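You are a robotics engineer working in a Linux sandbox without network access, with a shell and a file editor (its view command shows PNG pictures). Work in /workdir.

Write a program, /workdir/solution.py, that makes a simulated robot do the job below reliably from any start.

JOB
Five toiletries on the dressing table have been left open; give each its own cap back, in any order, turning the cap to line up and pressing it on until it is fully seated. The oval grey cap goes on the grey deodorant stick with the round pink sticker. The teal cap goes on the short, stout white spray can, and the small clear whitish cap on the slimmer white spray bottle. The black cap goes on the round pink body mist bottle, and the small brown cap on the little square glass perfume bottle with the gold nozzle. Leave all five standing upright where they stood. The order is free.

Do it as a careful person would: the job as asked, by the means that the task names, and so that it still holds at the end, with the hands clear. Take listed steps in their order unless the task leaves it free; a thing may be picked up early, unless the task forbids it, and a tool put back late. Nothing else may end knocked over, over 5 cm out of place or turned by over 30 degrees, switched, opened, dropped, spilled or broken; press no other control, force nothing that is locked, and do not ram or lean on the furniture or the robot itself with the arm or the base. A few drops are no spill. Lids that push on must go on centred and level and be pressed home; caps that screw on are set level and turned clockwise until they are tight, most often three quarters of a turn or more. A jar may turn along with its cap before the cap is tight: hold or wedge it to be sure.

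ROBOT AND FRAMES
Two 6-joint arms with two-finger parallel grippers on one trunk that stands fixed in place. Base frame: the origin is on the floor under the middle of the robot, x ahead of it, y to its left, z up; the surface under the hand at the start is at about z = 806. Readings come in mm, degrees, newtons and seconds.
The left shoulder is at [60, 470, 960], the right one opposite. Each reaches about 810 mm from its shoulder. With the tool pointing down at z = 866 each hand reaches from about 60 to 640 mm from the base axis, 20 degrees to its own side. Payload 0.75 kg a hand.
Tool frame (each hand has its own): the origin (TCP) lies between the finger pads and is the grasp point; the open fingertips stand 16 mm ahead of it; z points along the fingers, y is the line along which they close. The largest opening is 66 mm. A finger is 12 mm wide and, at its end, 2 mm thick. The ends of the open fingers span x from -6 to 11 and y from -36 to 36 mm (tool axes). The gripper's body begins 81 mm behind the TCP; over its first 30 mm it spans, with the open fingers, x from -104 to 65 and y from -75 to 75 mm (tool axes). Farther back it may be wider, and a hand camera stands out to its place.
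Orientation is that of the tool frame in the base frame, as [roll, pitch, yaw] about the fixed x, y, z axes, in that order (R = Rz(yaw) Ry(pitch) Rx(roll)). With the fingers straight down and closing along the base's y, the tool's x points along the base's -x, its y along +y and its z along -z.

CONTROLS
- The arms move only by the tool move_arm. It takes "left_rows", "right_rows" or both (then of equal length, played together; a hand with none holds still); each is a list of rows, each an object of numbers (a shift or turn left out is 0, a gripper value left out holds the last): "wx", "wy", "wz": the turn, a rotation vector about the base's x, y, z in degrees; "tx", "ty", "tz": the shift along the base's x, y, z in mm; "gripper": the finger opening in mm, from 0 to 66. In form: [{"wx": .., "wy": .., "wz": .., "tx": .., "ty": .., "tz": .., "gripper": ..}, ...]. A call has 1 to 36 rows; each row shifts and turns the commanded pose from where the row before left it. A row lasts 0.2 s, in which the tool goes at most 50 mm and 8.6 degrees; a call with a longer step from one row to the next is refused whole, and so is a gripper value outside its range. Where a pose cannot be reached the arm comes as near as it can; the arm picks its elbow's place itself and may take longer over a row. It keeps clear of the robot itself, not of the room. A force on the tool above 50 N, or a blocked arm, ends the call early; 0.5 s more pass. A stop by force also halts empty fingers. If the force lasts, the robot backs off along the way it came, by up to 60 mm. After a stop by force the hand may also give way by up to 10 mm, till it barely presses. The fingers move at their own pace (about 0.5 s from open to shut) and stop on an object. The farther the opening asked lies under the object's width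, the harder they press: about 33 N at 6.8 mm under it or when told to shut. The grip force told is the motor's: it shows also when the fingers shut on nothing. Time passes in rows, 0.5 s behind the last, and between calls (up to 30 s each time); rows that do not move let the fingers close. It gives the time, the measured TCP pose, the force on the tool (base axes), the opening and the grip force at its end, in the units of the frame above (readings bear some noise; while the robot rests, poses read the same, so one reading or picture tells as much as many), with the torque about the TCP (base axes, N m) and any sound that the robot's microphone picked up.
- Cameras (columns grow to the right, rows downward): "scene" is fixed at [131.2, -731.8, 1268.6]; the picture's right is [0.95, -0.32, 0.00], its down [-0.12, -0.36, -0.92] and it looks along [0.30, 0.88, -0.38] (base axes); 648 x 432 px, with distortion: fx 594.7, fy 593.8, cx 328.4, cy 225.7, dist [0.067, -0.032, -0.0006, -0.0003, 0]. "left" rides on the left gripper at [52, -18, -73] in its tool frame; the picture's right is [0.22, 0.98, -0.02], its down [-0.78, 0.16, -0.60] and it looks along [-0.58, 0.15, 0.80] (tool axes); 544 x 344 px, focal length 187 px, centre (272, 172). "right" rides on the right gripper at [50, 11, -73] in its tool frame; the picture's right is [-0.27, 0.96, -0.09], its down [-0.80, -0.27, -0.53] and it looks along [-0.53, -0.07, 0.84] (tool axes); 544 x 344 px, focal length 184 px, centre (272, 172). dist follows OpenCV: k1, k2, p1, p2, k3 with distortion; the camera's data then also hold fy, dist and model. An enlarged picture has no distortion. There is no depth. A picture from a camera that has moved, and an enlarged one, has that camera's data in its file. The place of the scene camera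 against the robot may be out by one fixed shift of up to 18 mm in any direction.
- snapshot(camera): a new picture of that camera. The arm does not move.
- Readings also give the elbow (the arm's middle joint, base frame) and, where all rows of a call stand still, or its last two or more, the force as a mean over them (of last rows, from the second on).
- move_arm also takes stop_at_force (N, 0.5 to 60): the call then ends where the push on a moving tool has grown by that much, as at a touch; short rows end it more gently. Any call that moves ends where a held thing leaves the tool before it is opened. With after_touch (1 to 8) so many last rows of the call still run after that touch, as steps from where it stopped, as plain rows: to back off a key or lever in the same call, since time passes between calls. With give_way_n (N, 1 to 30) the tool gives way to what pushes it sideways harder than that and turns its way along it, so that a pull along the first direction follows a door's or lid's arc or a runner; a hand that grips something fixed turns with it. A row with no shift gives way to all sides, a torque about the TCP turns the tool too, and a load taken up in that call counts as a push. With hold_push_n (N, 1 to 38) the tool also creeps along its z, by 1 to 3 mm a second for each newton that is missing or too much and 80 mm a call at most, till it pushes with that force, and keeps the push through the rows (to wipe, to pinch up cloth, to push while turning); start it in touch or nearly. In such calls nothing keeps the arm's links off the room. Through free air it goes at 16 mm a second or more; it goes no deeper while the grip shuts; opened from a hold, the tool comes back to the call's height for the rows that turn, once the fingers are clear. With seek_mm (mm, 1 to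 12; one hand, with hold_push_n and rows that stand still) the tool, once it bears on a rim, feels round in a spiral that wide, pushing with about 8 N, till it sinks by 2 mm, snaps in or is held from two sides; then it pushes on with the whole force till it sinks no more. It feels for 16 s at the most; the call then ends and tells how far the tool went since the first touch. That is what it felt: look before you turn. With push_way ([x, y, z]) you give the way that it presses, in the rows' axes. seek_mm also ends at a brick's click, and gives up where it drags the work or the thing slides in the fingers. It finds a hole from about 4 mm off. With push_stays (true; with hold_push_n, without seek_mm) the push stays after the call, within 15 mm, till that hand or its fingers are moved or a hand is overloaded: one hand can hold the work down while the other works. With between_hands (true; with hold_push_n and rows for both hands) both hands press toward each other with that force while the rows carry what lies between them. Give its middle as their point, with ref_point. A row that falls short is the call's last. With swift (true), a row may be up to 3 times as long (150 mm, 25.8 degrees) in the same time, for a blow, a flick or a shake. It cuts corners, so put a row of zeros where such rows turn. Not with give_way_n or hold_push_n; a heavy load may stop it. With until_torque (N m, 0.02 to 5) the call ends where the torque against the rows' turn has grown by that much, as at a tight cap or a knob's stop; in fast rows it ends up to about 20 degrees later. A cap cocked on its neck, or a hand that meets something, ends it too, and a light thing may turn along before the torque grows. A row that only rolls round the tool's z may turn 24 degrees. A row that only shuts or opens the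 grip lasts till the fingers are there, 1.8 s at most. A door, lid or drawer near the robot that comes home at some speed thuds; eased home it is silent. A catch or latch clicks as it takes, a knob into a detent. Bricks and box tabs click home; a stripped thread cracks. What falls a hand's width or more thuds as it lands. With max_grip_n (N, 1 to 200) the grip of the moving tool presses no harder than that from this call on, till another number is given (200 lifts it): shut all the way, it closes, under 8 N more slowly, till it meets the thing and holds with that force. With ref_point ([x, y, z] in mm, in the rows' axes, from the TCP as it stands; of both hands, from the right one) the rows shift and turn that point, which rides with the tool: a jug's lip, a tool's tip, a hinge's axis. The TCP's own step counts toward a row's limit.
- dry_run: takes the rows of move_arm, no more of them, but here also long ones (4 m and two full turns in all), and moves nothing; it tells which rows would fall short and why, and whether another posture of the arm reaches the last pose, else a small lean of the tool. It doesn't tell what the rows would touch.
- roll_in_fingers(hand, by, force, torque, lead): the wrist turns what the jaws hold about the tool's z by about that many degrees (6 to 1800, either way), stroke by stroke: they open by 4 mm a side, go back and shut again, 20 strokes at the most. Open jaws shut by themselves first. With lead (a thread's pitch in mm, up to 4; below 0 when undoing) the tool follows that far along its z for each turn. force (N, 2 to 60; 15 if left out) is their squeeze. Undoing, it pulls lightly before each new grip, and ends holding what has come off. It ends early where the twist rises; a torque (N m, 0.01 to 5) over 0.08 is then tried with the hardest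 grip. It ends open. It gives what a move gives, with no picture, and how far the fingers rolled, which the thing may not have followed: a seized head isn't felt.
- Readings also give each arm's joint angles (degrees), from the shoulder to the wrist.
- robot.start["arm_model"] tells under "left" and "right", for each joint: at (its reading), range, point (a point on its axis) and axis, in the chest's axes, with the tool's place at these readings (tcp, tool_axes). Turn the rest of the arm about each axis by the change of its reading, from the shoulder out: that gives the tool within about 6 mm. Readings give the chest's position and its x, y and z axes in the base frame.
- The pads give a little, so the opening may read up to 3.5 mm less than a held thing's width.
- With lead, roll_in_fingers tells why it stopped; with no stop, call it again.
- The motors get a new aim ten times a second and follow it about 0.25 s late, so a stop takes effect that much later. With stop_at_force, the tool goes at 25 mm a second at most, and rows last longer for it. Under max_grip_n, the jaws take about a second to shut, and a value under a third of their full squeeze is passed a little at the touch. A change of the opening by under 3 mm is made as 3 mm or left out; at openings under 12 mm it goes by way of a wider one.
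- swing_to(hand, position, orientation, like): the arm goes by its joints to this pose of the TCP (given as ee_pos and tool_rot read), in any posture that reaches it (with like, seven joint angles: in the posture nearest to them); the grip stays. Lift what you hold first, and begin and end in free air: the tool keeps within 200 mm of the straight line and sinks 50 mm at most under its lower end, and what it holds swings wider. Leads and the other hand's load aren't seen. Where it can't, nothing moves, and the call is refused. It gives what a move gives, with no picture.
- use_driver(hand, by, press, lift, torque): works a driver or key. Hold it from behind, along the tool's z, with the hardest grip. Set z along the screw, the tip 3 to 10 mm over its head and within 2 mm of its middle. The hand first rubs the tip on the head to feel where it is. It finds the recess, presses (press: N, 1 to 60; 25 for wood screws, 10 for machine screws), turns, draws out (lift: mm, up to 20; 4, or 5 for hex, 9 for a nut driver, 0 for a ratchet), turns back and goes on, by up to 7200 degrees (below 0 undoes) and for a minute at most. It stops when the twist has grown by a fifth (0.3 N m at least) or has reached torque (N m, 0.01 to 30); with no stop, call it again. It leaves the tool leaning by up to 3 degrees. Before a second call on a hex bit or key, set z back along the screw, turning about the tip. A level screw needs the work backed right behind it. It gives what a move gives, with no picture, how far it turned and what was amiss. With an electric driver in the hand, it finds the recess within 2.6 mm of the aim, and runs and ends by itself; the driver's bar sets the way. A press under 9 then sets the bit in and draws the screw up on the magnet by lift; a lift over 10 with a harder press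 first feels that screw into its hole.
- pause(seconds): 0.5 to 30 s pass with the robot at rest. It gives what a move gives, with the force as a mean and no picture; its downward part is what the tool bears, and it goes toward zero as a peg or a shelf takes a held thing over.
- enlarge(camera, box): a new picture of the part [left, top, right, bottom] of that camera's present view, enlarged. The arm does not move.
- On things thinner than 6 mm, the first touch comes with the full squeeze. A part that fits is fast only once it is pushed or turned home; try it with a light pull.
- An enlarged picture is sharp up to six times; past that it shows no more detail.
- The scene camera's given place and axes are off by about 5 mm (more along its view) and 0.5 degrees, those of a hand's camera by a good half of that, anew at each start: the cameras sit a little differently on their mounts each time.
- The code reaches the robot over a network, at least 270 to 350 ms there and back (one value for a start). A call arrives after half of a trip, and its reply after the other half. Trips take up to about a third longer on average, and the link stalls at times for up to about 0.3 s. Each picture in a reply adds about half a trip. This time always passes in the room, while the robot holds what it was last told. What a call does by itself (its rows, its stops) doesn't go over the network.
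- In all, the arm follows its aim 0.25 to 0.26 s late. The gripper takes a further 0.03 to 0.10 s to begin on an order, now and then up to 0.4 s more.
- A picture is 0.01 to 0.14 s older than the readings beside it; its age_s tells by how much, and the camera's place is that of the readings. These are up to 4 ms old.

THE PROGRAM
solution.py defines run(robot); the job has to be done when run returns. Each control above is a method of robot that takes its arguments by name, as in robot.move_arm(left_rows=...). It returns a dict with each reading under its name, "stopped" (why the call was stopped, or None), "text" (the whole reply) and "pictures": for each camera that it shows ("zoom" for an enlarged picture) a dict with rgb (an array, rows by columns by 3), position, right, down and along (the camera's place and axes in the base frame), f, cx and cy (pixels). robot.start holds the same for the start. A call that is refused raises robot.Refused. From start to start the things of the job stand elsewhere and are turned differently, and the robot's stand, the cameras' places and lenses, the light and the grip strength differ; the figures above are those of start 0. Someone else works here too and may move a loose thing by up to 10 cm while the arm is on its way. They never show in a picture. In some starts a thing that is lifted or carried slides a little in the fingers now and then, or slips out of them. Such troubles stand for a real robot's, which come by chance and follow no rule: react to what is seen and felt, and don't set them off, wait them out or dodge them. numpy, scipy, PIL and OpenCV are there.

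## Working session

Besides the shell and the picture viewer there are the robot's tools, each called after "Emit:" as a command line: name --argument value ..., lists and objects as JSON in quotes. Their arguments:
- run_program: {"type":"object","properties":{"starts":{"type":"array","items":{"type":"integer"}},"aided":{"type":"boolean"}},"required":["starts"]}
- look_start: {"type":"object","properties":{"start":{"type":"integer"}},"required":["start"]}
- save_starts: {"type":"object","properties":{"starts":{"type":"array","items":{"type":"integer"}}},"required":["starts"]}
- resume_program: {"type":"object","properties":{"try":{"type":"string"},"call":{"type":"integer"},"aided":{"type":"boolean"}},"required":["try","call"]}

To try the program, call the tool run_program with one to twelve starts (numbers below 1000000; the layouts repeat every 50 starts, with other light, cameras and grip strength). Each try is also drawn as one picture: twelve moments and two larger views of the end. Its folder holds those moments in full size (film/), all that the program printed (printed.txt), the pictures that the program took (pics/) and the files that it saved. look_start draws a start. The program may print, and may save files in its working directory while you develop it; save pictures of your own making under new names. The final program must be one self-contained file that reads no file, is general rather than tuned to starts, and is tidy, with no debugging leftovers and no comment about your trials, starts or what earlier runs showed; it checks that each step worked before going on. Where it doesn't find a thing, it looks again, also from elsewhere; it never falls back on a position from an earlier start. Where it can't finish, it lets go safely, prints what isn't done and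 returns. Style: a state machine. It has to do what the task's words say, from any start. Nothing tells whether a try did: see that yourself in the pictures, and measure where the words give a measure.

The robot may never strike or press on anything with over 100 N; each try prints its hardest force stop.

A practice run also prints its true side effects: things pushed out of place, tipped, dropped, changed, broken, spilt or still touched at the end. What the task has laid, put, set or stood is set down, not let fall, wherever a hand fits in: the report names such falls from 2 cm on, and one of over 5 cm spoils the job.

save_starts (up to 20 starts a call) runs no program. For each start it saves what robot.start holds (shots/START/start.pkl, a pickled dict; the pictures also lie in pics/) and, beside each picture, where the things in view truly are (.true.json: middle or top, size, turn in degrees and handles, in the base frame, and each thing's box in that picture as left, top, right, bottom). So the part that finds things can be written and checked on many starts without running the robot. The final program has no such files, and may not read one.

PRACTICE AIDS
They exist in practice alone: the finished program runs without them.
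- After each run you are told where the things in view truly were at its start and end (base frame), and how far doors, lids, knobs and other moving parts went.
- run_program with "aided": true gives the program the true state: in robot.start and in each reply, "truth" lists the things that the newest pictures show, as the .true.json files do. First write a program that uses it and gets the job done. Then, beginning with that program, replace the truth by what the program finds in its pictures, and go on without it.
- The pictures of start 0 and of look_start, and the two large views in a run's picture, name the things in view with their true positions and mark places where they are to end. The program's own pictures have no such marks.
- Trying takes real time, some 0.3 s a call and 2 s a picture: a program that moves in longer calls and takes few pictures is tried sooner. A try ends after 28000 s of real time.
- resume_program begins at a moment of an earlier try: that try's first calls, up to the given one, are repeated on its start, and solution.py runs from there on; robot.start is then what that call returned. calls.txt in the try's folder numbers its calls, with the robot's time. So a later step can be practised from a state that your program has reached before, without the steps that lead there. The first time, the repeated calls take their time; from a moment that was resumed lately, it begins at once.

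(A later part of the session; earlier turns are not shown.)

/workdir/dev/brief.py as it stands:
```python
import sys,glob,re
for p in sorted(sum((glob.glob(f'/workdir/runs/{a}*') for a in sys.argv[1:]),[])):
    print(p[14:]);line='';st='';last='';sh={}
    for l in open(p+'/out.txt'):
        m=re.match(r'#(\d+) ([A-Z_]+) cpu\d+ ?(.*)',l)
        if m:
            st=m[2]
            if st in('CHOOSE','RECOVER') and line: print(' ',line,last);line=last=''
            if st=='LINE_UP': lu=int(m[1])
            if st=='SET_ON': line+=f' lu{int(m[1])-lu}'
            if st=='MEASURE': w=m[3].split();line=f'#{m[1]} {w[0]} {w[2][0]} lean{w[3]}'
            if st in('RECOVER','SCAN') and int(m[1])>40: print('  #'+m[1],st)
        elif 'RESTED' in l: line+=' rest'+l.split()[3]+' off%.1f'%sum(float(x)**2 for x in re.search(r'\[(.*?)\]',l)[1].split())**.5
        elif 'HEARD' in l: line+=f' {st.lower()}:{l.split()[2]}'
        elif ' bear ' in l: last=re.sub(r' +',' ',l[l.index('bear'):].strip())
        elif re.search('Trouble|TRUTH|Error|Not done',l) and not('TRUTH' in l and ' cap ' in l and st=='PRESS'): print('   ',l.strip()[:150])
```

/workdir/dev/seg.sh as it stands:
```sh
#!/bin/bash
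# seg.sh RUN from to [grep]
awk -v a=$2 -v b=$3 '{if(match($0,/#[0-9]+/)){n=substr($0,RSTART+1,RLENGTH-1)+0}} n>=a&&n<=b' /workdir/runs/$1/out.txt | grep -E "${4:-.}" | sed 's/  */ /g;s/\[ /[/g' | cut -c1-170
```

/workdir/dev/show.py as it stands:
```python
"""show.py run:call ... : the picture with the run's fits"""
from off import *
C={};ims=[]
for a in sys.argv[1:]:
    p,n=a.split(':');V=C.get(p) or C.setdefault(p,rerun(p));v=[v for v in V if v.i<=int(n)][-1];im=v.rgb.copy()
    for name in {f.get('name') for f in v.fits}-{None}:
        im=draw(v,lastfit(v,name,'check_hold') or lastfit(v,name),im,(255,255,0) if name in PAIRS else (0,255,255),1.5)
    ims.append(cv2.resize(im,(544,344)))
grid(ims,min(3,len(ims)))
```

Emit:
run_program --starts '[6,12,14,15,16,17,18,19,21,22]' --aided true

```text
start 6: the program ran to its end; ended at 772 s after 429 calls; force stops 0; side effects: none; picture: runs/023_start6/film.png
truly, at the start (base frame, mm): deodorant stick middle [510.0, 263.0, 816.0], turned -148.0 degrees; dry shampoo can middle [410.0, 113.0, 812.0], turned 88.0 degrees; small face mist middle [507.0, 170.0, 814.0], turned 158.0 degrees; pink body mist middle [547.0, -190.0, 816.0], turned -131.0 degrees; square perfume bottle middle [480.0, -219.0, 805.0], turned 24.0 degrees; square perfume bottle cap middle [345.0, -142.0, 783.0], turned -94.0 degrees; pink body mist cap middle [376.0, -42.0, 785.0], turned -142.0 degrees; dry shampoo can spray button middle [410.0, 113.0, 866.0], slid to -0.0 (shut 0.0, open 4.0); square perfume bottle spray button middle [480.0, -219.0, 851.0], slid to -0.0 (shut 0.0, open 4.0); small face mist cap middle [370.0, 56.0, 783.0], turned -151.0 degrees; pink body mist spray button middle [547.0, -190.0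, 872.0], slid to -0.0 (shut 0.0, open 4.0); roll-on cap middle [608.0, -127.0, 855.0], turned -145.0 degrees; setting spray cap middle [618.0, -282.0, 992.0], turned -137.0 degrees; dry shampoo can cap middle [380.0, 177.0, 787.0], turned -127.0 degrees; deodorant spray button middle [661.0, -102.0, 952.0], slid to -0.0 (shut 0.0, open 3.0); small face mist spray button middle [507.0, 170.0, 868.0], slid to -0.0 (shut 0.0, open 4.0)
truly, at the end (base frame, mm): deodorant stick middle [509.0, 265.0, 816.0], turned -147.0 degrees; dry shampoo can middle [411.0, 113.0, 812.0], turned 88.0 degrees; small face mist middle [507.0, 170.0, 814.0], turned 158.0 degrees; pink body mist middle [547.0, -190.0, 816.0], turned -131.0 degrees; square perfume bottle middle [481.0, -219.0, 805.0], turned 24.0 degrees; charging cable plug middle [307.0, -445.0, 773.0], turned 101.0 degrees; square perfume bottle cap middle [481.0, -219.0, 850.0], turned -123.0 degrees; no smoking sign middle [388.0, -415.0, 769.0], turned -99.0 degrees; white charging cable middle [345.0, -467.0, 772.0]; mascara cap middle [539.0, -377.0, 843.0], turned -144.0 degrees; no entry sign middle [407.0, -451.0, 771.0], turned -101.0 degrees; charging cable plug middle [363.0, -497.0, 774.0], turned -107.0 degrees; deodorant stick cap middle [509.0, 265.0, 857.0], turned 33.0 degrees; cotton pad jar lid middle [510.0, -530.0, 931.0], turned -94.0 degrees; pink body mist cap middle [547.0, -190.0, 872.0], turned 179.0 degrees; silver mascara middle [539.0, -377.0, 813.0], turned -144.0 degrees
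truly, parts that move: dry shampoo can spray button slides from 0 (shut) to 4 (open) mm: -0 at the start, -0 to -0 on the way, -0 at the end; square perfume bottle spray button slides from 0 (shut) to 4 (open) mm: -0 at the start, -0 to -0 on the way, -0 at the end; pink body mist spray button slides from 0 (shut) to 4 (open) mm: -0 at the start, -0 to -0 on the way, -0 at the end; deodorant spray button slides from 0 (shut) to 3 (open) mm: -0 at the start, -0 to -0 on the way, -0 at the end; small face mist spray button slides from 0 (shut) to 4 (open) mm: -0 at the start, -0 to -0 on the way, -0 at the end; curler handle turns from 0 (shut) to 15 (open) degrees: -0 at the start, -0 to -0 on the way, -0 at the end; speaker play button slides from 0 (shut) to 2 (open) mm: -0 at the start, -0 to -0 on the way, -0 at the end; drop-shaped perfume bottle spray button slides from 0 (shut) to 4 (open) mm: -0 at the start, -0 to -0 on the way, -0 at the end
done 5

start 12: the program ran to its end; ended at 967 s after 535 calls; force stops 0; side effects: none; picture: runs/023_start12/film.png
truly, at the start (base frame, mm): deodorant stick middle [518.0, 224.0, 787.0], turned -149.0 degrees; dry shampoo can middle [439.0, 255.0, 782.0], turned -23.0 degrees; small face mist middle [525.0, 64.0, 786.0], turned 153.0 degrees; pink body mist middle [505.0, -103.0, 788.0], turned 17.0 degrees; square perfume bottle middle [429.0, -153.0, 776.0], turned -157.0 degrees; square perfume bottle spray button middle [429.0, -153.0, 818.0], slid to -0.0 (shut 0.0, open 4.0); pink body mist spray button middle [505.0, -103.0, 842.0], slid to -0.0 (shut 0.0, open 4.0); square perfume bottle cap middle [365.0, -143.0, 756.0], turned -87.0 degrees; pink body mist cap middle [367.0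, -41.0, 758.0], turned -139.0 degrees; setting spray cap middle [625.0, -237.0, 947.0], turned -129.0 degrees; roll-on cap middle [586.0, -97.0, 824.0], turned -116.0 degrees; setting spray middle [625.0, -237.0, 888.0], turned -129.0 degrees; powder jar lid middle [635.0, -179.0, 861.0], turned -87.0 degrees; powder jar middle [635.0, -179.0, 849.0], turned -87.0 degrees; mascara cap middle [565.0, -331.0, 818.0], turned -137.0 degrees; roll-on deodorant middle [586.0, -97.0, 788.0], turned -116.0 degrees
truly, at the end (base frame, mm): deodorant stick middle [518.0, 224.0, 787.0], turned -150.0 degrees; dry shampoo can middle [444.0, 252.0, 782.0], turned -23.0 degrees; small face mist middle [525.0, 64.0, 786.0], turned 153.0 degrees; pink body mist middle [506.0, -102.0, 788.0], turned 17.0 degrees; square perfume bottle middle [429.0, -153.0, 776.0], turned -157.0 degrees; dry shampoo can cap middle [444.0, 252.0, 830.0], turned -83.0 degrees; charging cable plug middle [366.0, -418.0, 746.0], turned 110.0 degrees; square perfume bottle cap middle [429.0, -153.0, 816.0], turned -39.0 degrees; no smoking sign middle [434.0, -382.0, 743.0], turned -92.0 degrees; white charging cable middle [408.0, -438.0, 746.0]; portable radio speaker middle [499.0, 433.0, 761.0], turned -83.0 degrees; charging cable plug middle [421.0, -458.0, 748.0], turned -100.0 degrees; no entry sign middle [456.0, -412.0, 744.0], turned -94.0 degrees; mascara cap middle [565.0, -331.0, 818.0], turned -137.0 degrees; cotton pad jar lid middle [556.0, -471.0, 895.0], turned -87.0 degrees; travel atomiser cap middle [611.0, 356.0, 913.0], turned -84.0 degrees
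truly, parts that move: square perfume bottle spray button slides from 0 (shut) to 4 (open) mm: -0 at the start, -0 to -0 on the way, -0 at the end; pink body mist spray button slides from 0 (shut) to 4 (open) mm: -0 at the start, -0 to -0 on the way, -0 at the end; dry shampoo can spray button slides from 0 (shut) to 4 (open) mm: -0 at the start, -0 to -0 on the way, -0 at the end; drop-shaped perfume bottle spray button slides from 0 (shut) to 4 (open) mm: -0 at the start, -0 to -0 on the way, -0 at the end; peach perfume bottle spray button slides from 0 (shut) to 4 (open) mm: -0 at the start, -0 to -0 on the way, -0 at the end; small face mist spray button slides from 0 (shut) to 4 (open) mm: -0 at the start, -0 to -0 on the way, -0 at the end; speaker play button slides from 0 (shut) to 1 (open) mm: -0 at the start, -0 to -0 on the way, -0 at the end; curler handle turns from 0 (shut) to 15 (open) degrees: -0 at the start, -0 to -0 on the way, -0 at the end
done 5 {'oval cap': 1, 'clear cap': 1, 'black cap': 1, 'teal cap': 2, 'brown cap': 1}

start 14: the program ran to its end; ended at 894 s after 522 calls; force stops 0; side effects: none; picture: runs/023_start14/film.png
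truly, at the start (base frame, mm): deodorant stick middle [496.0, 194.0, 747.0], turned -67.0 degrees; dry shampoo can middle [451.0, 8.0, 743.0], turned -108.0 degrees; small face mist middle [491.0, -67.0, 745.0], turned -113.0 degrees; pink body mist middle [520.0, -131.0, 747.0], turned -138.0 degrees; square perfume bottle middle [404.0, -187.0, 736.0], turned -137.0 degrees; square perfume bottle spray button middle [404.0, -187.0, 776.0], slid to -0.0 (shut 0.0, open 4.0); setting spray cap middle [601.0, -285.0, 912.0], turned -87.0 degrees; pink body mist spray button middle [520.0, -131.0, 798.0], slid to -0.0 (shut 0.0, open 4.0); setting spray middle [601.0, -285.0, 850.0], turned -87.0 degrees; small face mist spray button middle [491.0, -67.0, 794.0], slid to -0.0 (shut 0.0, open 4.0); mascara cap middle [532.0, -371.0, 777.0], turned -144.0 degrees; powder jar lid middle [619.0, -222.0, 820.0], turned -57.0 degrees; square perfume bottle cap middle [353.0, -150.0, 716.0], turned -128.0 degrees; powder jar middle [619.0, -222.0, 808.0], turned -57.0 degrees; curler handle middle [587.0, -342.0, 803.0], turned to -0.0 degrees (shut 0.0, open 15.0); eyelash curler middle [597.0, -353.0, 815.0], turned -131.0 degrees
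truly, at the end (base frame, mm): deodorant stick middle [496.0, 194.0, 747.0], turned -67.0 degrees; dry shampoo can middle [451.0, 8.0, 743.0], turned -109.0 degrees; small face mist middle [493.0, -66.0, 745.0], turned -112.0 degrees; pink body mist middle [519.0, -132.0, 747.0], turned -139.0 degrees; square perfume bottle middle [404.0, -186.0, 736.0], turned -137.0 degrees; square perfume bottle cap middle [404.0, -186.0, 775.0], turned -69.0 degrees; charging cable plug middle [321.0, -432.0, 707.0], turned 100.0 degrees; white charging cable middle [361.0, -441.0, 707.0]; no smoking sign middle [395.0, -405.0, 704.0], turned -99.0 degrees; mascara cap middle [532.0, -371.0, 777.0], turned -144.0 degrees; charging cable plug middle [371.0, -480.0, 709.0], turned -107.0 degrees; no entry sign middle [412.0, -439.0, 705.0], turned -101.0 degrees; cotton pad jar lid middle [506.0, -510.0, 851.0], turned -94.0 degrees; setting spray cap middle [601.0, -285.0, 912.0], turned -87.0 degrees; cotton pad middle [506.0, -510.0, 807.0]; silver mascara middle [532.0, -371.0, 747.0], turned -144.0 degrees
truly, parts that move: square perfume bottle spray button slides from 0 (shut) to 4 (open) mm: -0 at the start, -0 to -0 on the way, -0 at the end; pink body mist spray button slides from 0 (shut) to 4 (open) mm: -0 at the start, -0 to -0 on the way, -0 at the end; small face mist spray button slides from 0 (shut) to 4 (open) mm: -0 at the start, -0 to -0 on the way, -0 at the end; curler handle turns from 0 (shut) to 15 (open) degrees: -0 at the start, -0 to -0 on the way, -0 at the end; drop-shaped perfume bottle spray button slides from 0 (shut) to 4 (open) mm: -0 at the start, -0 to -0 on the way, -0 at the end; dry shampoo can spray button slides from 0 (shut) to 4 (open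) mm: -0 at the start, -0 to -0 on the way, -0 at the end; deodorant spray button slides from 0 (shut) to 3 (open) mm: -0 at the start, -0 to -0 on the way, -0 at the end; speaker play button slides from 0 (shut) to 1 (open) mm: -0 at the start, -0 to -0 on the way, -0 at the end
done 5

start 15: the program ran to its end; ended at 1481 s after 748 calls; force stops 0; side effects: none; picture: runs/023_start15/film.png
truly, at the start (base frame, mm): deodorant stick middle [474.0, 222.0, 773.0], turned 93.0 degrees; dry shampoo can middle [393.0, 49.0, 768.0], turned 90.0 degrees; small face mist middle [513.0, 115.0, 769.0], turned 20.0 degrees; pink body mist middle [470.0, -63.0, 771.0], turned -142.0 degrees; square perfume bottle middle [338.0, -265.0, 761.0], turned -130.0 degrees; round perfume bottle cap middle [584.0, 232.0, 928.0], turned -92.0 degrees; green mousse can cap middle [582.0, 105.0, 928.0], turned -136.0 degrees; lilac liner brush middle [544.0, 254.0, 824.0], turned -172.0 degrees; small face mist spray button middle [513.0, 115.0, 819.0], slid to -0.0 (shut 0.0, open 4.0); round perfume bottle middle [584.0, 232.0, 870.0], turned -92.0 degrees; drop-shaped perfume bottle cap middle [602.0, 291.0, 908.0], turned -90.0 degrees; drop-shaped perfume bottle spray button middle [602.0, 291.0, 907.0], slid to -0.0 (shut 0.0, open 4.0); peach perfume bottle spray button middle [624.0, 240.0, 917.0], slid to -0.0 (shut 0.0, open 4.0); dry shampoo can spray button middle [393.0, 49.0, 818.0], slid to -0.0 (shut 0.0, open 4.0); square perfume bottle spray button middle [338.0, -265.0, 803.0], slid to -0.0 (shut 0.0, open 4.0); travel atomiser cap middle [590.0, 341.0, 898.0], turned -86.0 degrees
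truly, at the end (base frame, mm): deodorant stick middle [474.0, 222.0, 773.0], turned 93.0 degrees; dry shampoo can middle [392.0, 49.0, 768.0], turned 90.0 degrees; small face mist middle [514.0, 115.0, 769.0], turned 20.0 degrees; pink body mist middle [470.0, -63.0, 771.0], turned -142.0 degrees; square perfume bottle middle [339.0, -264.0, 761.0], turned -130.0 degrees; square perfume bottle cap middle [339.0, -264.0, 802.0], turned -100.0 degrees; charging cable plug middle [317.0, -452.0, 731.0], turned 107.0 degrees; speaker play button middle [455.0, 408.0, 766.0], slid to -0.0 (shut 0.0, open 1.0); no smoking sign middle [389.0, -417.0, 728.0], turned -93.0 degrees; white charging cable middle [354.0, -469.0, 731.0]; mascara cap middle [525.0, -368.0, 798.0], turned -138.0 degrees; no entry sign middle [410.0, -449.0, 729.0], turned -95.0 degrees; portable radio speaker middle [476.0, 423.0, 746.0], turned -84.0 degrees; charging cable plug middle [373.0, -495.0, 733.0], turned -101.0 degrees; setting spray cap middle [589.0, -272.0, 924.0], turned -131.0 degrees; cotton pad jar lid middle [513.0, -512.0, 878.0], turned -88.0 degrees
truly, parts that move: small face mist spray button slides from 0 (shut) to 4 (open) mm: -0 at the start, -0 to -0 on the way, -0 at the end; drop-shaped perfume bottle spray button slides from 0 (shut) to 4 (open) mm: -0 at the start, -0 to -0 on the way, -0 at the end; peach perfume bottle spray button slides from 0 (shut) to 4 (open) mm: -0 at the start, -0 to -0 on the way, -0 at the end; dry shampoo can spray button slides from 0 (shut) to 4 (open) mm: -0 at the start, -0 to -0 on the way, -0 at the end; square perfume bottle spray button slides from 0 (shut) to 4 (open) mm: -0 at the start, -0 to -0 on the way, -0 at the end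; pink body mist spray button slides from 0 (shut) to 4 (open) mm: -0 at the start, -0 to -0 on the way, -0 at the end; speaker play button slides from 0 (shut) to 1 (open) mm: -0 at the start, -0 to -0 on the way, -0 at the end; curler handle turns from 0 (shut) to 15 (open) degrees: -0 at the start, -0 to -0 on the way, -0 at the end
done 5 {'oval cap': 1, 'clear cap': 6, 'black cap': 1, 'teal cap': 1, 'brown cap': 1}

start 16: the program ran to its end; ended at 733 s after 420 calls; force stops 0; side effects: none; picture: runs/023_start16/film.png
truly, at the start (base frame, mm): deodorant stick middle [342.0, 338.0, 860.0], turned -168.0 degrees; dry shampoo can middle [383.0, 206.0, 854.0], turned 59.0 degrees; small face mist middle [432.0, 31.0, 859.0], turned -96.0 degrees; pink body mist middle [502.0, 10.0, 861.0], turned 75.0 degrees; square perfume bottle middle [317.0, -225.0, 848.0], turned 35.0 degrees; dry shampoo can spray button middle [383.0, 206.0, 906.0], slid to -0.0 (shut 0.0, open 4.0); deodorant stick cap middle [300.0, 280.0, 828.0], turned -62.0 degrees; dry shampoo can cap middle [298.0, 155.0, 828.0], turned -110.0 degrees; round perfume bottle cap middle [584.0, 296.0, 1032.0], turned -91.0 degrees; green mousse can cap middle [586.0, 157.0, 1022.0], turned -107.0 degrees; small face mist spray button middle [432.0, 31.0, 918.0], slid to -0.0 (shut 0.0, open 4.0); lilac liner brush middle [539.0, 319.0, 918.0], turned -171.0 degrees; round perfume bottle middle [584.0, 296.0, 968.0], turned -91.0 degrees; square perfume bottle spray button middle [317.0, -225.0, 895.0], slid to -0.0 (shut 0.0, open 4.0); pink body mist cap middle [318.0, -33.0, 828.0], turned -85.0 degrees; lip balm lid middle [601.0, 228.0, 927.0], turned -89.0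 degrees
truly, at the end (base frame, mm): deodorant stick middle [343.0, 338.0, 861.0], turned -168.0 degrees; dry shampoo can middle [385.0, 205.0, 854.0], turned 59.0 degrees; small face mist middle [432.0, 31.0, 859.0], turned -96.0 degrees; pink body mist middle [503.0, 10.0, 861.0], turned 75.0 degrees; square perfume bottle middle [318.0, -224.0, 848.0], turned 35.0 degrees; deodorant stick cap middle [343.0, 338.0, 903.0], turned -170.0 degrees; square perfume bottle cap middle [318.0, -224.0, 893.0], turned 68.0 degrees; dry shampoo can cap middle [385.0, 205.0, 907.0], turned -126.0 degrees; charging cable plug middle [307.0, -467.0, 815.0], turned 111.0 degrees; no smoking sign middle [386.0, -425.0, 811.0], turned -92.0 degrees; portable radio speaker middle [461.0, 504.0, 831.0], turned -83.0 degrees; white charging cable middle [349.0, -490.0, 814.0]; lilac liner brush middle [539.0, 319.0, 918.0], turned -171.0 degrees; travel atomiser cap middle [588.0, 416.0, 999.0], turned -85.0 degrees; no entry sign middle [410.0, -460.0, 812.0], turned -94.0 degrees; charging cable plug middle [370.0, -513.0, 816.0], turned -100.0 degrees
truly, parts that move: dry shampoo can spray button slides from 0 (shut) to 4 (open) mm: -0 at the start, -0 to -0 on the way, -0 at the end; small face mist spray button slides from 0 (shut) to 4 (open) mm: -0 at the start, -0 to -0 on the way, -0 at the end; square perfume bottle spray button slides from 0 (shut) to 4 (open) mm: -0 at the start, -0 to -0 on the way, -0 at the end; pink body mist spray button slides from 0 (shut) to 4 (open) mm: -0 at the start, -0 to -0 on the way, -0 at the end; drop-shaped perfume bottle spray button slides from 0 (shut) to 4 (open) mm: -0 at the start, -0 to -0 on the way, -0 at the end; curler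 handle turns from 0 (shut) to 15 (open) degrees: -0 at the start, -0 to -0 on the way, -0 at the end; speaker play button slides from 0 (shut) to 2 (open) mm: -0 at the start, -0 to -0 on the way, -0 at the end; left small drawer slides from 0 (shut) to 148 (open) mm: 0 at the start, 0 to 0 on the way, 0 at the end
done 5

start 17: the program ran to its end; ended at 815 s after 437 calls; force stops 0; side effects: none; picture: runs/023_start17/film.png
truly, at the start (base frame, mm): deodorant stick middle [397.0, 391.0, 749.0], turned 154.0 degrees; dry shampoo can middle [536.0, 357.0, 746.0], turned 156.0 degrees; small face mist middle [429.0, 113.0, 747.0], turned 104.0 degrees; pink body mist middle [513.0, 11.0, 749.0], turned -22.0 degrees; square perfume bottle middle [463.0, -104.0, 738.0], turned 61.0 degrees; deodorant stick cap middle [361.0, 300.0, 721.0], turned -26.0 degrees; dry shampoo can spray button middle [536.0, 357.0, 795.0], slid to -0.0 (shut 0.0, open 4.0); dry shampoo can cap middle [368.0, 232.0, 723.0], turned -141.0 degrees; round perfume bottle cap middle [619.0, 347.0, 899.0], turned -88.0 degrees; lilac liner brush middle [579.0, 365.0, 801.0], turned -168.0 degrees; small face mist spray button middle [429.0, 113.0, 796.0], slid to -0.0 (shut 0.0, open 4.0); drop-shaped perfume bottle spray button middle [633.0, 406.0, 880.0], slid to -0.0 (shut 0.0, open 4.0); travel atomiser cap middle [618.0, 453.0, 871.0], turned -82.0 degrees; green mousse can cap middle [617.0, 226.0, 904.0], turned -87.0 degrees; square perfume bottle spray button middle [463.0, -104.0, 779.0], slid to -0.0 (shut 0.0, open 4.0); speaker play button middle [481.0, 509.0, 744.0], slid to -0.0 (shut 0.0, open 1.0)
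truly, at the end (base frame, mm): deodorant stick middle [398.0, 390.0, 749.0], turned 154.0 degrees; dry shampoo can middle [533.0, 358.0, 746.0], turned 155.0 degrees; small face mist middle [429.0, 112.0, 747.0], turned 104.0 degrees; pink body mist middle [513.0, 11.0, 749.0], turned -22.0 degrees; square perfume bottle middle [464.0, -102.0, 738.0], turned 61.0 degrees; deodorant stick cap middle [398.0, 390.0, 785.0], turned -26.0 degrees; charging cable plug middle [406.0, -340.0, 710.0], turned 111.0 degrees; dry shampoo can cap middle [533.0, 358.0, 797.0], turned -27.0 degrees; dry shampoo can spray button middle [533.0, 358.0, 795.0], slid to -0.0 (shut 0.0, open 4.0); white charging cable middle [444.0, -354.0, 709.0]; charging cable plug middle [464.0, -378.0, 711.0], turned -97.0 degrees; no smoking sign middle [474.0, -300.0, 707.0], turned -89.0 degrees; portable radio speaker middle [501.0, 526.0, 724.0], turned -80.0 degrees; lilac liner brush middle [579.0, 365.0, 801.0], turned -168.0 degrees; no entry sign middle [497.0, -330.0, 708.0], turned -91.0 degrees; square perfume bottle cap middle [464.0, -102.0, 777.0], turned -111.0 degrees
truly, parts that move: dry shampoo can spray button slides from 0 (shut) to 4 (open) mm: -0 at the start, -0 to -0 on the way, -0 at the end; small face mist spray button slides from 0 (shut) to 4 (open) mm: -0 at the start, -0 to -0 on the way, -0 at the end; drop-shaped perfume bottle spray button slides from 0 (shut) to 4 (open) mm: -0 at the start, -0 to -0 on the way, -0 at the end; square perfume bottle spray button slides from 0 (shut) to 4 (open) mm: -0 at the start, -0 to -0 on the way, -0 at the end; speaker play button slides from 0 (shut) to 1 (open) mm: -0 at the start, -0 to -0 on the way, -0 at the end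; pink body mist spray button slides from 0 (shut) to 4 (open) mm: -0 at the start, -0 to -0 on the way, -0 at the end; peach perfume bottle spray button slides from 0 (shut) to 4 (open) mm: -0 at the start, -0 to -0 on the way, -0 at the end; wide table drawer slides from 0 (shut) to 263 (open) mm: -0 at the start, -0 to -0 on the way, -0 at the end
done 5

start 18: the program ran to its end; ended at 981 s after 537 calls; force stops 0; side effects: none; picture: runs/023_start18/film.png
truly, at the start (base frame, mm): deodorant stick middle [354.0, 214.0, 859.0], turned 59.0 degrees; dry shampoo can middle [539.0, 170.0, 855.0], turned -92.0 degrees; small face mist middle [448.0, -46.0, 858.0], turned -142.0 degrees; pink body mist middle [408.0, -134.0, 860.0], turned -75.0 degrees; square perfume bottle middle [520.0, -284.0, 848.0], turned -58.0 degrees; pink body mist spray button middle [408.0, -134.0, 918.0], slid to -0.0 (shut 0.0, open 4.0); small face mist spray button middle [448.0, -46.0, 914.0], slid to -0.0 (shut 0.0, open 4.0); pink body mist cap middle [348.0, -172.0, 828.0], turned -121.0 degrees; dry shampoo can cap middle [350.0, 36.0, 829.0], turned -39.0 degrees; small face mist cap middle [344.0, -87.0, 827.0], turned -125.0 degrees; deodorant stick cap middle [347.0, 140.0, 828.0], turned -38.0 degrees; square perfume bottle cap middle [343.0, -306.0, 826.0], turned -87.0 degrees; square perfume bottle spray button middle [520.0, -284.0, 895.0], slid to -0.0 (shut 0.0, open 4.0); dry shampoo can spray button middle [539.0, 170.0, 908.0], slid to -0.0 (shut 0.0, open 4.0); green mousse can cap middle [625.0, 14.0, 1026.0], turned -122.0 degrees; roll-on cap middle [610.0, -247.0, 898.0], turned -79.0 degrees
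truly, at the end (base frame, mm): deodorant stick middle [351.0, 219.0, 859.0], turned 57.0 degrees; dry shampoo can middle [542.0, 170.0, 855.0], turned -91.0 degrees; small face mist middle [448.0, -46.0, 858.0], turned -142.0 degrees; pink body mist middle [408.0, -134.0, 860.0], turned -75.0 degrees; square perfume bottle middle [521.0, -284.0, 848.0], turned -57.0 degrees; deodorant stick cap middle [351.0, 219.0, 900.0], turned -122.0 degrees; pink body mist cap middle [408.0, -134.0, 917.0], turned -94.0 degrees; square perfume bottle cap middle [521.0, -284.0, 893.0], turned -59.0 degrees; portable radio speaker middle [510.0, 371.0, 832.0], turned -84.0 degrees; small face mist cap middle [448.0, -46.0, 910.0], turned -84.0 degrees; setting spray cap middle [640.0, -407.0, 1051.0], turned -131.0 degrees; roll-on cap middle [610.0, -247.0, 898.0], turned -79.0 degrees; no smoking sign middle [416.0, -570.0, 812.0], turned -93.0 degrees; mascara cap middle [568.0, -515.0, 889.0], turned -138.0 degrees; travel atomiser cap middle [638.0, 279.0, 1001.0], turned -86.0 degrees; charging cable plug middle [335.0, -610.0, 816.0], turned 106.0 degrees
truly, parts that move: pink body mist spray button slides from 0 (shut) to 4 (open) mm: -0 at the start, -0 to -0 on the way, -0 at the end; small face mist spray button slides from 0 (shut) to 4 (open) mm: -0 at the start, -0 to -0 on the way, -0 at the end; square perfume bottle spray button slides from 0 (shut) to 4 (open) mm: -0 at the start, -0 to -0 on the way, -0 at the end; dry shampoo can spray button slides from 0 (shut) to 4 (open) mm: -0 at the start, -0 to -0 on the way, -0 at the end; speaker play button slides from 0 (shut) to 2 (open) mm: -0 at the start, -0 to -0 on the way, -0 at the end; speaker power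 button slides from 0 (shut) to 2 (open) mm: -0 at the start, -0 to -0 on the way, -0 at the end; deodorant spray button slides from 0 (shut) to 3 (open) mm: -0 at the start, -0 to -0 on the way, -0 at the end; drop-shaped perfume bottle spray button slides from 0 (shut) to 4 (open) mm: -0 at the start, -0 to -0 on the way, -0 at the end
done 5 {'oval cap': 2, 'teal cap': 1, 'brown cap': 1, 'clear cap': 1, 'black cap': 1}

start 19: the program ran to its end; ended at 795 s after 450 calls; force stops 0; side effects: none; picture: runs/023_start19/film.png
truly, at the start (base frame, mm): deodorant stick middle [460.0, 200.0, 777.0], turned 116.0 degrees; dry shampoo can middle [386.0, 76.0, 772.0], turned -166.0 degrees; small face mist middle [498.0, -71.0, 778.0], turned 105.0 degrees; pink body mist middle [381.0, -129.0, 780.0], turned -21.0 degrees; square perfume bottle middle [358.0, -252.0, 767.0], turned -26.0 degrees; pink body mist spray button middle [381.0, -129.0, 836.0], slid to -0.0 (shut 0.0, open 4.0); setting spray cap middle [535.0, -314.0, 939.0], turned -92.0 degrees; square perfume bottle spray button middle [358.0, -252.0, 809.0], slid to -0.0 (shut 0.0, open 4.0); setting spray middle [535.0, -314.0, 880.0], turned -92.0 degrees; powder jar lid middle [562.0, -255.0, 854.0], turned -95.0 degrees; dry shampoo can spray button middle [386.0, 76.0, 819.0], slid to -0.0 (shut 0.0, open 4.0); powder jar middle [562.0, -255.0, 841.0], turned -95.0 degrees; small face mist spray button middle [498.0, -71.0, 832.0], slid to -0.0 (shut 0.0, open 4.0); mascara cap middle [467.0, -401.0, 804.0], turned -145.0 degrees; roll-on cap middle [546.0, -158.0, 809.0], turned -161.0 degrees; square perfume bottle cap middle [297.0, -165.0, 747.0], turned -154.0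 degrees
truly, at the end (base frame, mm): deodorant stick middle [461.0, 199.0, 777.0], turned 117.0 degrees; dry shampoo can middle [387.0, 75.0, 772.0], turned -166.0 degrees; small face mist middle [499.0, -70.0, 778.0], turned 106.0 degrees; pink body mist middle [381.0, -128.0, 780.0], turned -21.0 degrees; square perfume bottle middle [359.0, -251.0, 767.0], turned -26.0 degrees; square perfume bottle cap middle [359.0, -251.0, 808.0], turned -93.0 degrees; pink body mist cap middle [381.0, -128.0, 835.0], turned -112.0 degrees; mascara cap middle [467.0, -401.0, 804.0], turned -145.0 degrees; setting spray cap middle [535.0, -314.0, 939.0], turned -92.0 degrees; no smoking sign middle [324.0, -435.0, 733.0], turned -100.0 degrees; setting spray middle [535.0, -314.0, 880.0], turned -92.0 degrees; charging cable plug middle [247.0, -462.0, 737.0], turned 99.0 degrees; curler handle middle [522.0, -376.0, 835.0], turned to -0.0 degrees (shut 0.0, open 15.0); white charging cable middle [283.0, -476.0, 737.0]; silver mascara middle [467.0, -401.0, 775.0], turned -145.0 degrees; no entry sign middle [341.0, -469.0, 735.0], turned -102.0 degrees
truly, parts that move: pink body mist spray button slides from 0 (shut) to 4 (open) mm: -0 at the start, -0 to -0 on the way, -0 at the end; square perfume bottle spray button slides from 0 (shut) to 4 (open) mm: -0 at the start, -0 to -0 on the way, -0 at the end; dry shampoo can spray button slides from 0 (shut) to 4 (open) mm: -0 at the start, -0 to -0 on the way, -0 at the end; small face mist spray button slides from 0 (shut) to 4 (open) mm: -0 at the start, -0 to -0 on the way, -0 at the end; deodorant spray button slides from 0 (shut) to 3 (open) mm: -0 at the start, -0 to -0 on the way, -0 at the end; curler handle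 turns from 0 (shut) to 15 (open) degrees: -0 at the start, -0 to -0 on the way, -0 at the end; drop-shaped perfume bottle spray button slides from 0 (shut) to 4 (open) mm: -0 at the start, -0 to -0 on the way, -0 at the end; speaker play button slides from 0 (shut) to 1 (open) mm: -0 at the start, -0 to -0 on the way, -0 at the end
done 5

start 21: the program ran to its end; ended at 809 s after 446 calls; force stops 0; side effects: none; picture: runs/023_start21/film.png
truly, at the start (base frame, mm): deodorant stick middle [524.0, 241.0, 766.0], turned 131.0 degrees; dry shampoo can middle [549.0, 46.0, 763.0], turned -9.0 degrees; small face mist middle [462.0, -62.0, 767.0], turned -55.0 degrees; pink body mist middle [541.0, -217.0, 769.0], turned -162.0 degrees; square perfume bottle middle [404.0, -247.0, 756.0], turned -47.0 degrees; small face mist spray button middle [462.0, -62.0, 820.0], slid to -0.0 (shut 0.0, open 4.0); pink body mist spray button middle [541.0, -217.0, 824.0], slid to -0.0 (shut 0.0, open 4.0); square perfume bottle cap middle [381.0, -153.0, 736.0], turned -143.0 degrees; setting spray cap middle [625.0, -278.0, 930.0], turned -160.0 degrees; pink body mist cap middle [387.0, -51.0, 738.0], turned -97.0 degrees; setting spray middle [625.0, -278.0, 869.0], turned -160.0 degrees; small face mist cap middle [388.0, 29.0, 737.0], turned -67.0 degrees; mascara cap middle [562.0, -366.0, 793.0], turned -142.0 degrees; roll-on cap middle [614.0, -125.0, 803.0], turned -109.0 degrees; powder jar lid middle [646.0, -209.0, 840.0], turned -97.0 degrees; deodorant spray button middle [673.0, -103.0, 890.0], slid to -0.0 (shut 0.0, open 3.0)
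truly, at the end (base frame, mm): deodorant stick middle [524.0, 241.0, 766.0], turned 131.0 degrees; dry shampoo can middle [550.0, 45.0, 763.0], turned -11.0 degrees; small face mist middle [462.0, -62.0, 767.0], turned -55.0 degrees; pink body mist middle [543.0, -215.0, 769.0], turned -162.0 degrees; square perfume bottle middle [404.0, -247.0, 756.0], turned -47.0 degrees; square perfume bottle cap middle [404.0, -247.0, 796.0], turned -94.0 degrees; charging cable plug middle [349.0, -437.0, 727.0], turned 105.0 degrees; no smoking sign middle [423.0, -406.0, 723.0], turned -97.0 degrees; white charging cable middle [392.0, -461.0, 726.0]; charging cable plug middle [402.0, -484.0, 728.0], turned -105.0 degrees; no entry sign middle [442.0, -440.0, 725.0], turned -99.0 degrees; pink body mist cap middle [543.0, -215.0, 823.0], turned -87.0 degrees; cotton pad jar lid middle [540.0, -510.0, 874.0], turned -92.0 degrees; speaker play button middle [545.0, 413.0, 761.0], slid to -0.0 (shut 0.0, open 1.0); speaker power button middle [544.0, 440.0, 761.0], slid to -0.0 (shut 0.0, open 1.0); small face mist cap middle [462.0, -62.0, 817.0], turned -48.0 degrees
truly, parts that move: small face mist spray button slides from 0 (shut) to 4 (open) mm: -0 at the start, -0 to -0 on the way, -0 at the end; pink body mist spray button slides from 0 (shut) to 4 (open) mm: -0 at the start, -0 to -0 on the way, -0 at the end; deodorant spray button slides from 0 (shut) to 3 (open) mm: -0 at the start, -0 to -0 on the way, -0 at the end; speaker play button slides from 0 (shut) to 1 (open) mm: -0 at the start, -0 to -0 on the way, -0 at the end; speaker power button slides from 0 (shut) to 1 (open) mm: -0 at the start, -0 to -0 on the way, -0 at the end; square perfume bottle spray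 button slides from 0 (shut) to 4 (open) mm: -0 at the start, -0 to -0 on the way, -0 at the end; drop-shaped perfume bottle spray button slides from 0 (shut) to 4 (open) mm: -0 at the start, -0 to -0 on the way, -0 at the end; dry shampoo can spray button slides from 0 (shut) to 4 (open) mm: -0 at the start, -0 to -0 on the way, -0 at the end
done 5

start 22: the program ran to its end; ended at 948 s after 522 calls; force stops 0; side effects: none; picture: runs/023_start22/film.png
truly, at the start (base frame, mm): deodorant stick middle [360.0, 324.0, 877.0], turned -79.0 degrees; dry shampoo can middle [415.0, 214.0, 870.0], turned 64.0 degrees; small face mist middle [405.0, 96.0, 873.0], turned 144.0 degrees; pink body mist middle [525.0, -115.0, 875.0], turned 4.0 degrees; square perfume bottle middle [418.0, -244.0, 864.0], turned 13.0 degrees; pink body mist cap middle [329.0, -37.0, 842.0], turned -101.0 degrees; small face mist spray button middle [405.0, 96.0, 931.0], slid to -0.0 (shut 0.0, open 4.0); dry shampoo can spray button middle [415.0, 214.0, 925.0], slid to -0.0 (shut 0.0, open 4.0); square perfume bottle cap middle [322.0, -137.0, 841.0], turned -117.0 degrees; small face mist cap middle [339.0, 72.0, 841.0], turned -127.0 degrees; dry shampoo can cap middle [317.0, 158.0, 844.0], turned -145.0 degrees; pink body mist spray button middle [525.0, -115.0, 935.0], slid to -0.0 (shut 0.0, open 4.0); square perfume bottle spray button middle [418.0, -244.0, 911.0], slid to -0.0 (shut 0.0, open 4.0); deodorant stick cap middle [322.0, 270.0, 843.0], turned -60.0 degrees; green mousse can cap middle [601.0, 163.0, 1045.0], turned -138.0 degrees; round perfume bottle cap middle [600.0, 298.0, 1053.0], turned -90.0 degrees
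truly, at the end (base frame, mm): deodorant stick middle [361.0, 328.0, 877.0], turned -78.0 degrees; dry shampoo can middle [416.0, 215.0, 870.0], turned 64.0 degrees; small face mist middle [405.0, 96.0, 873.0], turned 144.0 degrees; pink body mist middle [525.0, -115.0, 875.0], turned 4.0 degrees; square perfume bottle middle [420.0, -242.0, 864.0], turned 13.0 degrees; deodorant stick cap middle [361.0, 328.0, 921.0], turned 102.0 degrees; square perfume bottle cap middle [420.0, -242.0, 910.0], turned -129.0 degrees; dry shampoo can cap middle [416.0, 215.0, 926.0], turned -145.0 degrees; charging cable plug middle [337.0, -452.0, 830.0], turned 108.0 degrees; white charging cable middle [387.0, -452.0, 830.0]; no smoking sign middle [414.0, -411.0, 826.0], turned -91.0 degrees; mascara cap middle [559.0, -353.0, 910.0], turned -136.0 degrees; lilac liner brush middle [556.0, 320.0, 937.0], turned -170.0 degrees; no entry sign middle [438.0, -445.0, 828.0], turned -93.0 degrees; charging cable plug middle [399.0, -497.0, 831.0], turned -99.0 degrees; travel atomiser cap middle [602.0, 416.0, 1020.0], turned -84.0 degrees
truly, parts that move: small face mist spray button slides from 0 (shut) to 4 (open) mm: -0 at the start, -0 to -0 on the way, -0 at the end; dry shampoo can spray button slides from 0 (shut) to 4 (open) mm: -0 at the start, -0 to -0 on the way, -0 at the end; pink body mist spray button slides from 0 (shut) to 4 (open) mm: -0 at the start, -0 to -0 on the way, -0 at the end; square perfume bottle spray button slides from 0 (shut) to 4 (open) mm: -0 at the start, -0 to -0 on the way, -0 at the end; drop-shaped perfume bottle spray button slides from 0 (shut) to 4 (open) mm: -0 at the start, -0 to -0 on the way, -0 at the end; curler handle turns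 from 0 (shut) to 15 (open) degrees: -0 at the start, -0 to -0 on the way, -0 at the end; speaker play button slides from 0 (shut) to 2 (open) mm: -0 at the start, -0 to -0 on the way, -0 at the end; deodorant spray button slides from 0 (shut) to 3 (open) mm: -0 at the start, -0 to -0 on the way, -0 at the end
done 5 {'oval cap': 2, 'black cap': 1, 'brown cap': 1, 'teal cap': 1, 'clear cap': 1}
```

```bash
cd /workdir/dev; cp sol.py sol_023.py; python3 brief.py 023 | sed 's/press:snap //;s/ e\[.*F/ F/' | grep -v "RECOVER\|SCAN"
```

```text
023_start12
  #73 oval l lean30 lu26 rest1.4 off0.8 bear 21 F[-2.1 1. 21.7]
  #161 clear l lean20 lu10 rest2.3 off0.5 bear 12 F[-2.6 1.1 14.3]
  #232 black r lean15 lu14 rest3.1 off0.1 bear 18 F[-0.5 -1.5 22.9]
    Trouble: the teal cap is not held properly.
  #304 teal l lean10 
   rest-72.9 off150.5 
  #383 brown r lean10 lu13 rest-0.2 off0.2 bear 6 F[ 6.6 5. 13.6]
  #452 teal l lean10 lu24 rest2.5 off0.3 bear 6 F[-0.3 -0.8 10.8]
023_start14
  #73 oval l lean20 lu65 rest1.6 off1.1 bear 9 F[ 4.2 -0.2 19.6]
  #199 black r lean10 lu11 rest2.0 off0.3 bear 9 F[-11. -9.8 13.1]
  #265 clear r lean20 lu34 rest8.2 off2.9 bear 12 F[ 6.9 8.9 12.6]
    #377 TRUTH dry shampoo can cap [381.0, 113.0, 720.0]->[381.0, 110.0, 720.0] tilt 0
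  #356 teal l lean15 lu11 rest1.6 off1.5 bear 3 F[ 9. -9.9 9.4]
  #424 brown r lean10 lu46 rest6.7 off2.2 bear 3 F[8.8 7.4 9.3]
023_start15
  #73 oval l lean5 lu10 rest1.3 off0.7 bear 9 F[ 5.6 -2.5 13.5]
    Trouble: the spray bottle is not where it was.
  #141 clear l lean40 
   rest-87.0 off201.1 
  #228 black r lean10 lu11 rest1.9 off0.3 bear 6 F[-8. -7.8 8.1]
  #298 teal l lean10 lu11 rest2.9 off0.3 bear 3 F[ 8.1 -12. 11.9]
  #363 brown r lean5 lu11 rest6.8 off1.5 bear 3 F[ 7.6 4.5 12.5]
    Trouble: the spray bottle is not where it was.
  #428 clear l lean40 
   rest-84.9 off200.9 
    Trouble: the spray bottle is not where it was.
  #510 clear r lean50 
    #573 TRUTH small face mist cap [336.0, 22.0, 741.0]->[335.0, 19.0, 741.0] tilt 0
    Trouble: the spray bottle is not where it was.
  #553 clear l lean40 
   rest-84.4 off201.7 
    Trouble: the spray bottle is not where it was.
  #635 clear l lean10 
  #679 clear l lean40 lu13 rest8.9 off1.8 bear 3 F[ 3.1 -3.1 4.7]
023_start16
  #73 oval l lean10 lu10 rest2.1 off1.3 bear 12 F[ 3.2 -2. 18.3]
  #144 black l lean25 lu14 rest2.1 off0.5 bear 15 F[ 16.6 -17.1 22.6]
  #216 clear l lean15 lu10 rest9.3 off2.6 bear 9 F[ 2.9 -3. 12.8]
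  #286 teal l lean15 lu13 rest1.4 off0.6 bear 6 F[ 7.8 -5.1 17.1]
  #355 brown r lean10 lu11 rest2.0 off0.1 bear 6 F[ 5.7 4.1 13.2]
023_start17
  #73 oval l lean5 lu11 rest2.4 off0.2 bear 21 F[ 2.1 3. 25.8]
    #192 TRUTH dry shampoo can [536.0, 357.0, 746.0]->[533.0, 357.0, 747.0] tilt 2
  #145 teal l lean10 lu12 rest1.4 off1.2 bear 12 F[ 7.8 -1.4 15.8]
  #214 black l lean25 lu12 rest1.6 off0.0 bear 15 F[ 17.1 -16.9 21.4]
  #282 brown r lean10 lu11 rest0.9 off0.8 bear 12 F[ 0.5 1.1 18. ]
  #352 clear l lean10 lu23 rest8.5 off1.7 bear 9 F[10.2 -9.6 16.1]
023_start18
    #92 TRUTH deodorant stick [354.0, 214.0, 859.0]->[350.0, 219.0, 859.0] tilt 0
    Trouble: the deodorant stick is not where it was.
  #73 oval l lean5 
   rest-74.8 off75.8 
    #238 TRUTH dry shampoo can [539.0, 170.0, 855.0]->[542.0, 170.0, 855.0] tilt 1
  #154 teal l lean20 lu45 rest1.2 off1.8 bear 3 F[ 14.7 -12.4 11.1]
  #268 brown r lean10 lu11 rest1.3 off0.6 bear 3 F[8.7 2.8 9.6]
  #333 clear r lean20 lu12 rest2.9 off0.3 
    #418 TRUTH pink body mist cap [348.0, -172.0, 828.0]->[349.0, -175.0, 828.0] tilt 0
  #397 black r lean15 lu11 rest1.4 off0.7 bear 6 F[-3.6 -3.5 6.6]
  #466 oval l lean5 lu10 rest1.1 off0.6 bear 9 F[ 1. -1.8 15.3]
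023_start19
  #73 oval l lean5 lu11 rest1.3 off0.3 bear 21 F[-0.5 0.6 23.9]
  #148 clear r lean15 lu10 rest1.3 off1.3 bear 3 F[12.4 10. 11.9]
  #223 teal l lean10 lu25 rest1.2 off0.7 bear 24 F[-3.8 5.6 27.8]
  #314 black r lean10 lu12 rest2.5 off0.0 bear 15 F[ 2.9 5.5 21.8]
    #405 TRUTH square perfume bottle cap [297.0, -165.0, 747.0]->[298.0, -161.0, 747.0] tilt 0
  #384 brown r lean5 lu10 rest1.3 off0.2 bear 12 F[ 3.6 2.8 16.8]
023_start21
    #94 TRUTH deodorant stick cap [399.0, 231.0, 738.0]->[396.0, 231.0, 738.0] tilt 0
  #73 oval l lean5 lu10 rest3.2 off0.1 bear 21 F[ 0.5 -0.7 24.9]
    #191 TRUTH dry shampoo can [549.0, 46.0, 763.0]->[553.0, 44.0, 764.0] tilt 5
    #192 TRUTH dry shampoo can [553.0, 44.0, 764.0]->[550.0, 45.0, 763.0] tilt 0
  #144 teal l lean25 lu13 rest1.2 off1.5 bear 21 F[-3.2 1.9 24.1]
  #216 black r lean15 lu10 rest1.9 off0.4 bear 21 F[12.9 7.5 27.6]
  #288 clear r lean15 lu23 rest0.7 off0.2 bear 18 F[ 0.4 0.3 24. ]
  #376 brown r lean5 lu11 rest6.0 off0.6 bear 21 F[ 8.8 3.4 27.8]
023_start22
    #90 TRUTH deodorant stick [360.0, 324.0, 877.0]->[361.0, 327.0, 877.0] tilt 0
    Trouble: the deodorant stick is not where it was.
  #73 oval l lean20 
   rest-77.3 off64.9 
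  #153 black r lean20 lu14 rest2.6 off0.4 bear 6 F[ 9.3 7. 12.4]
  #222 brown r lean15 lu12 rest7.5 off1.9 bear 3 F[ 8.1 5.7 10. ]
  #287 teal l lean15 lu12 rest1.4 off1.0 bear 6 F[ 8.9 -6. 16.3]
  #354 clear l lean15 lu40 rest2.6 off0.3 bear 6 F[ 1.1 -2.2 10.8]
  #454 oval l lean20 lu10 rest1.9 off0.4 bear 6 F[ 8.5 -2. 14.2]
023_start6
  #73 oval l lean5 lu13 rest2.2 off0.3 bear 9 F[ 4.2 -2. 17.1]
  #144 black r lean15 lu11 rest2.8 off0.3 bear 6 F[13.3 8.4 14.5]
  #211 clear l lean15 lu25 rest2.3 off0.1 bear 3 F[ 13.3 -10. 13. ]
  #293 brown r lean10 lu10 rest6.8 off1.7 bear 6 F[ 3.5 2. 11.6]
  #360 teal l lean10 lu10 rest2.6 off0.4 bear 12 F[ 4.2 -6.3 18.1]
```

```bash
cd /workdir/dev; ./seg.sh 023_start18 85 104 | cut -c1-150; echo; ./seg.sh 023_start22 85 100 | cut -c1-150; echo; ./seg.sh 023_start15 141 172 "CARRY|LINE|spray bottle|Trouble|hold" | cut -c1-130; python3 show.py 023_start18:93 023_start22:91 023_start22:93 023_start15:167 023_start15:169 023_start15:171
```

```text
 #85 catch spot oval cap 0.79 d[0.22 -0.35 0.09] [0. -0.]
 #85 spot oval cap n3 0.84 d[0.15 0.08 -0.29] ang[142.05 0.04 -0.04] sc[6.39 -2.29]
#85 PICK cpu56 oval cap left 5 [-38.35 -120.2 ] [-63.45 9.83 91.91 12.02 75.45 -82.59] 65.9
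 #87 catch spot oval cap 0.89 d[-0.38 0.26 -0.09] [-0. -0.]
 #87 spot oval cap n4 0.86 d[-0.09 0.02 0.41] ang[142.13 -0.01 0.01] sc[6.18 -2.35]
 #89 catch spot oval cap 0.87 d[-0.05 0.01 0.2 ] [-0. 0.]
 #89 spot oval cap n5 0.86 d[0.07 -0.04 -0.12] ang[142.15 -0.03 0. ] sc[6.2 -2.37]
 #91 catch spot oval cap 0.81 d[0.09 0.15 0.02] [-0. 0.]
 #91 spot oval cap n6 0.85 d[-0.04 -0.05 0.01] ang[142.12 -0.06 0.02] sc[6.19 -2.37]
 #92 TRUTH deodorant stick [354.0, 214.0, 859.0]->[350.0, 219.0, 859.0] tilt 0
 #93 catch spot oval cap 0.78 d[0.1 0.04 0.04] [-0. 0.]
 #93 spot oval cap n7 0.84 d[-0.09 -0.02 0.03] ang[142.1 -0.07 0.01] sc[6.15 -2.37]
 #95 catch note_grip oval cap 0.80 d[-0.22 -0.23 -0. ] [-0. 0.]
#96 CARRY cpu57 oval cap left 5 [-38.35 -120.2 ] [-50.69 12.76 87.45 1.99 73.16 -14.07] [2.41 -0.32 23.38] 29.8
 #98 check_hold oval cap n1 0.35 d[-0.03 0.05 -0.03] ang[59.48 -0.18 1.87] sc[6.11 -2.37]
 #98 catch check_hold oval cap 0.77 d[0.17 0.27 -2.31] [2. 1.]
 #98 catch spot deodorant stick 0.31 d[-0.77 -1.31 -0.07] [-0. 0.]
Trouble: the deodorant stick is not where it was.
#98 RECOVER cpu57 oval cap left 5 [-38.35 -120.2 ] [-38.56 6.93 94.12 -5.69 78.37 81.57] [2.99 -0.24 25.65] 29.8
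#100 SCAN cpu57 oval cap left 5 [-38.35 -120.2 ] [-14.29 -25.19 114.64 2.34 89.43 -1.91] [2.99 -0.24 25.65] 29.8

 #85 catch spot oval cap 0.82 d[0.25 0.26 0.17] [-0. 0.]
 #85 spot oval cap n3 0.82 d[-0.09 -0.02 0.12] ang[119.52 -0.01 -0.01] sc[4.42 4.88]
#85 PICK cpu59 oval cap left 20 [119.06 -79.74] [-55.4 -10.44 114.11 13.53 75.39 -78.95] 66.0
 #87 catch spot oval cap 0.83 d[-0.14 0.39 -0.03] [0. 0.]
 #87 spot oval cap n4 0.82 d[0.01 -0.03 -0.02] ang[119.65 0.04 0.03] sc[4.4 4.82]
 #89 catch spot oval cap 0.77 d[-0.29 -0.01 -0.11] [0. 0.]
 #89 spot oval cap n5 0.81 d[0.13 -0.1 0.24] ang[119.68 0.05 0. ] sc[4.34 4.78]
 #90 TRUTH deodorant stick [360.0, 324.0, 877.0]->[361.0, 327.0, 877.0] tilt 0
 #91 catch spot oval cap 0.68 d[-0.39 -0.23 0.23] [0. 0.]
 #91 spot oval cap n6 0.79 d[0.29 0.13 -0.06] ang[119.64 0.02 -0.01] sc[4.24 4.82]
 #93 catch spot oval cap 0.69 d[0.01 -0.27 -0.16] [0. 0.]
 #93 spot oval cap n7 0.77 d[-0.02 0.28 -0.07] ang[119.67 0.04 0. ] sc[4.3 4.81]
 #95 catch note_grip oval cap 0.72 d[-0.06 0.22 -0. ] [0. -0.]
#96 CARRY cpu60 oval cap left 20 [119.06 -79.74] [-42.27 8.43 92.68 9.65 98.17 -161.52] [9.56 -0.05 21.94] 29.1
 #99 check_hold oval cap n1 0.65 d[0.12 0.01 0.03] ang[-79.78 1.77 1.75] sc[4.13 4.81]
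 #99 catch check_hold oval cap 0.66 d[0.14 0.45 0.26] [3. 2.]
 #99 catch spot deodorant stick 0.68 d[0.94 4.12 -0.17] [0. 0.]
Trouble: the deodorant stick is not where it was.
#99 RECOVER cpu60 oval cap left 20 [119.06 -79.74] [-17.24 -8.51 112.06 -15.16 70.98 68.07] [9.54 0.06 21.91] 29.1

 #143 catch spot spray bottle 0.50 d[-0.26 1.02 -0.23] [-0. 0.]
 #143 spot spray bottle n1 0.50 d[-0.38 0.48 0.61] ang[-0. -0.03 0.06] sc[-5.47 0.37]
 #145 catch spot spray bottle 0.52 d[-0.9 -1.09 -0.3 ] [-0. 0.]
 #145 spot spray bottle n2 0.49 d[1.84 -0.55 -1.76] ang[0. -0.05 0.07] sc[-4.48 1.47]
 #147 catch spot spray bottle 0.60 d[0.09 0.3 0.09] [-0. 0.]
 #147 spot spray bottle n3 0.53 d[-0.12 -0.07 0.2 ] ang[0. -0.1 -0.02] sc[-4.56 1.36]
#163 CARRY cpu63 clear cap left 40 [1.35 -8.29] [-72.41 31.59 83.65 45.24 61.06 -95.18] [12.26 0.43 19.7 ] 20.1
 #165 check_hold clear cap n1 0.46 d[0.02 -0.06 -0.02] ang[-9.44 -0.1 1.44] sc[-4.68 1.31]
 #165 catch check_hold clear cap 0.54 d[2.06 -0.34 -0.38] [-0. 1.]
 #165 catch spot spray bottle 0.24 d[-0.14 0.06 -0.08] [-0. -0.]
Trouble: the spray bottle is not where it was.
```

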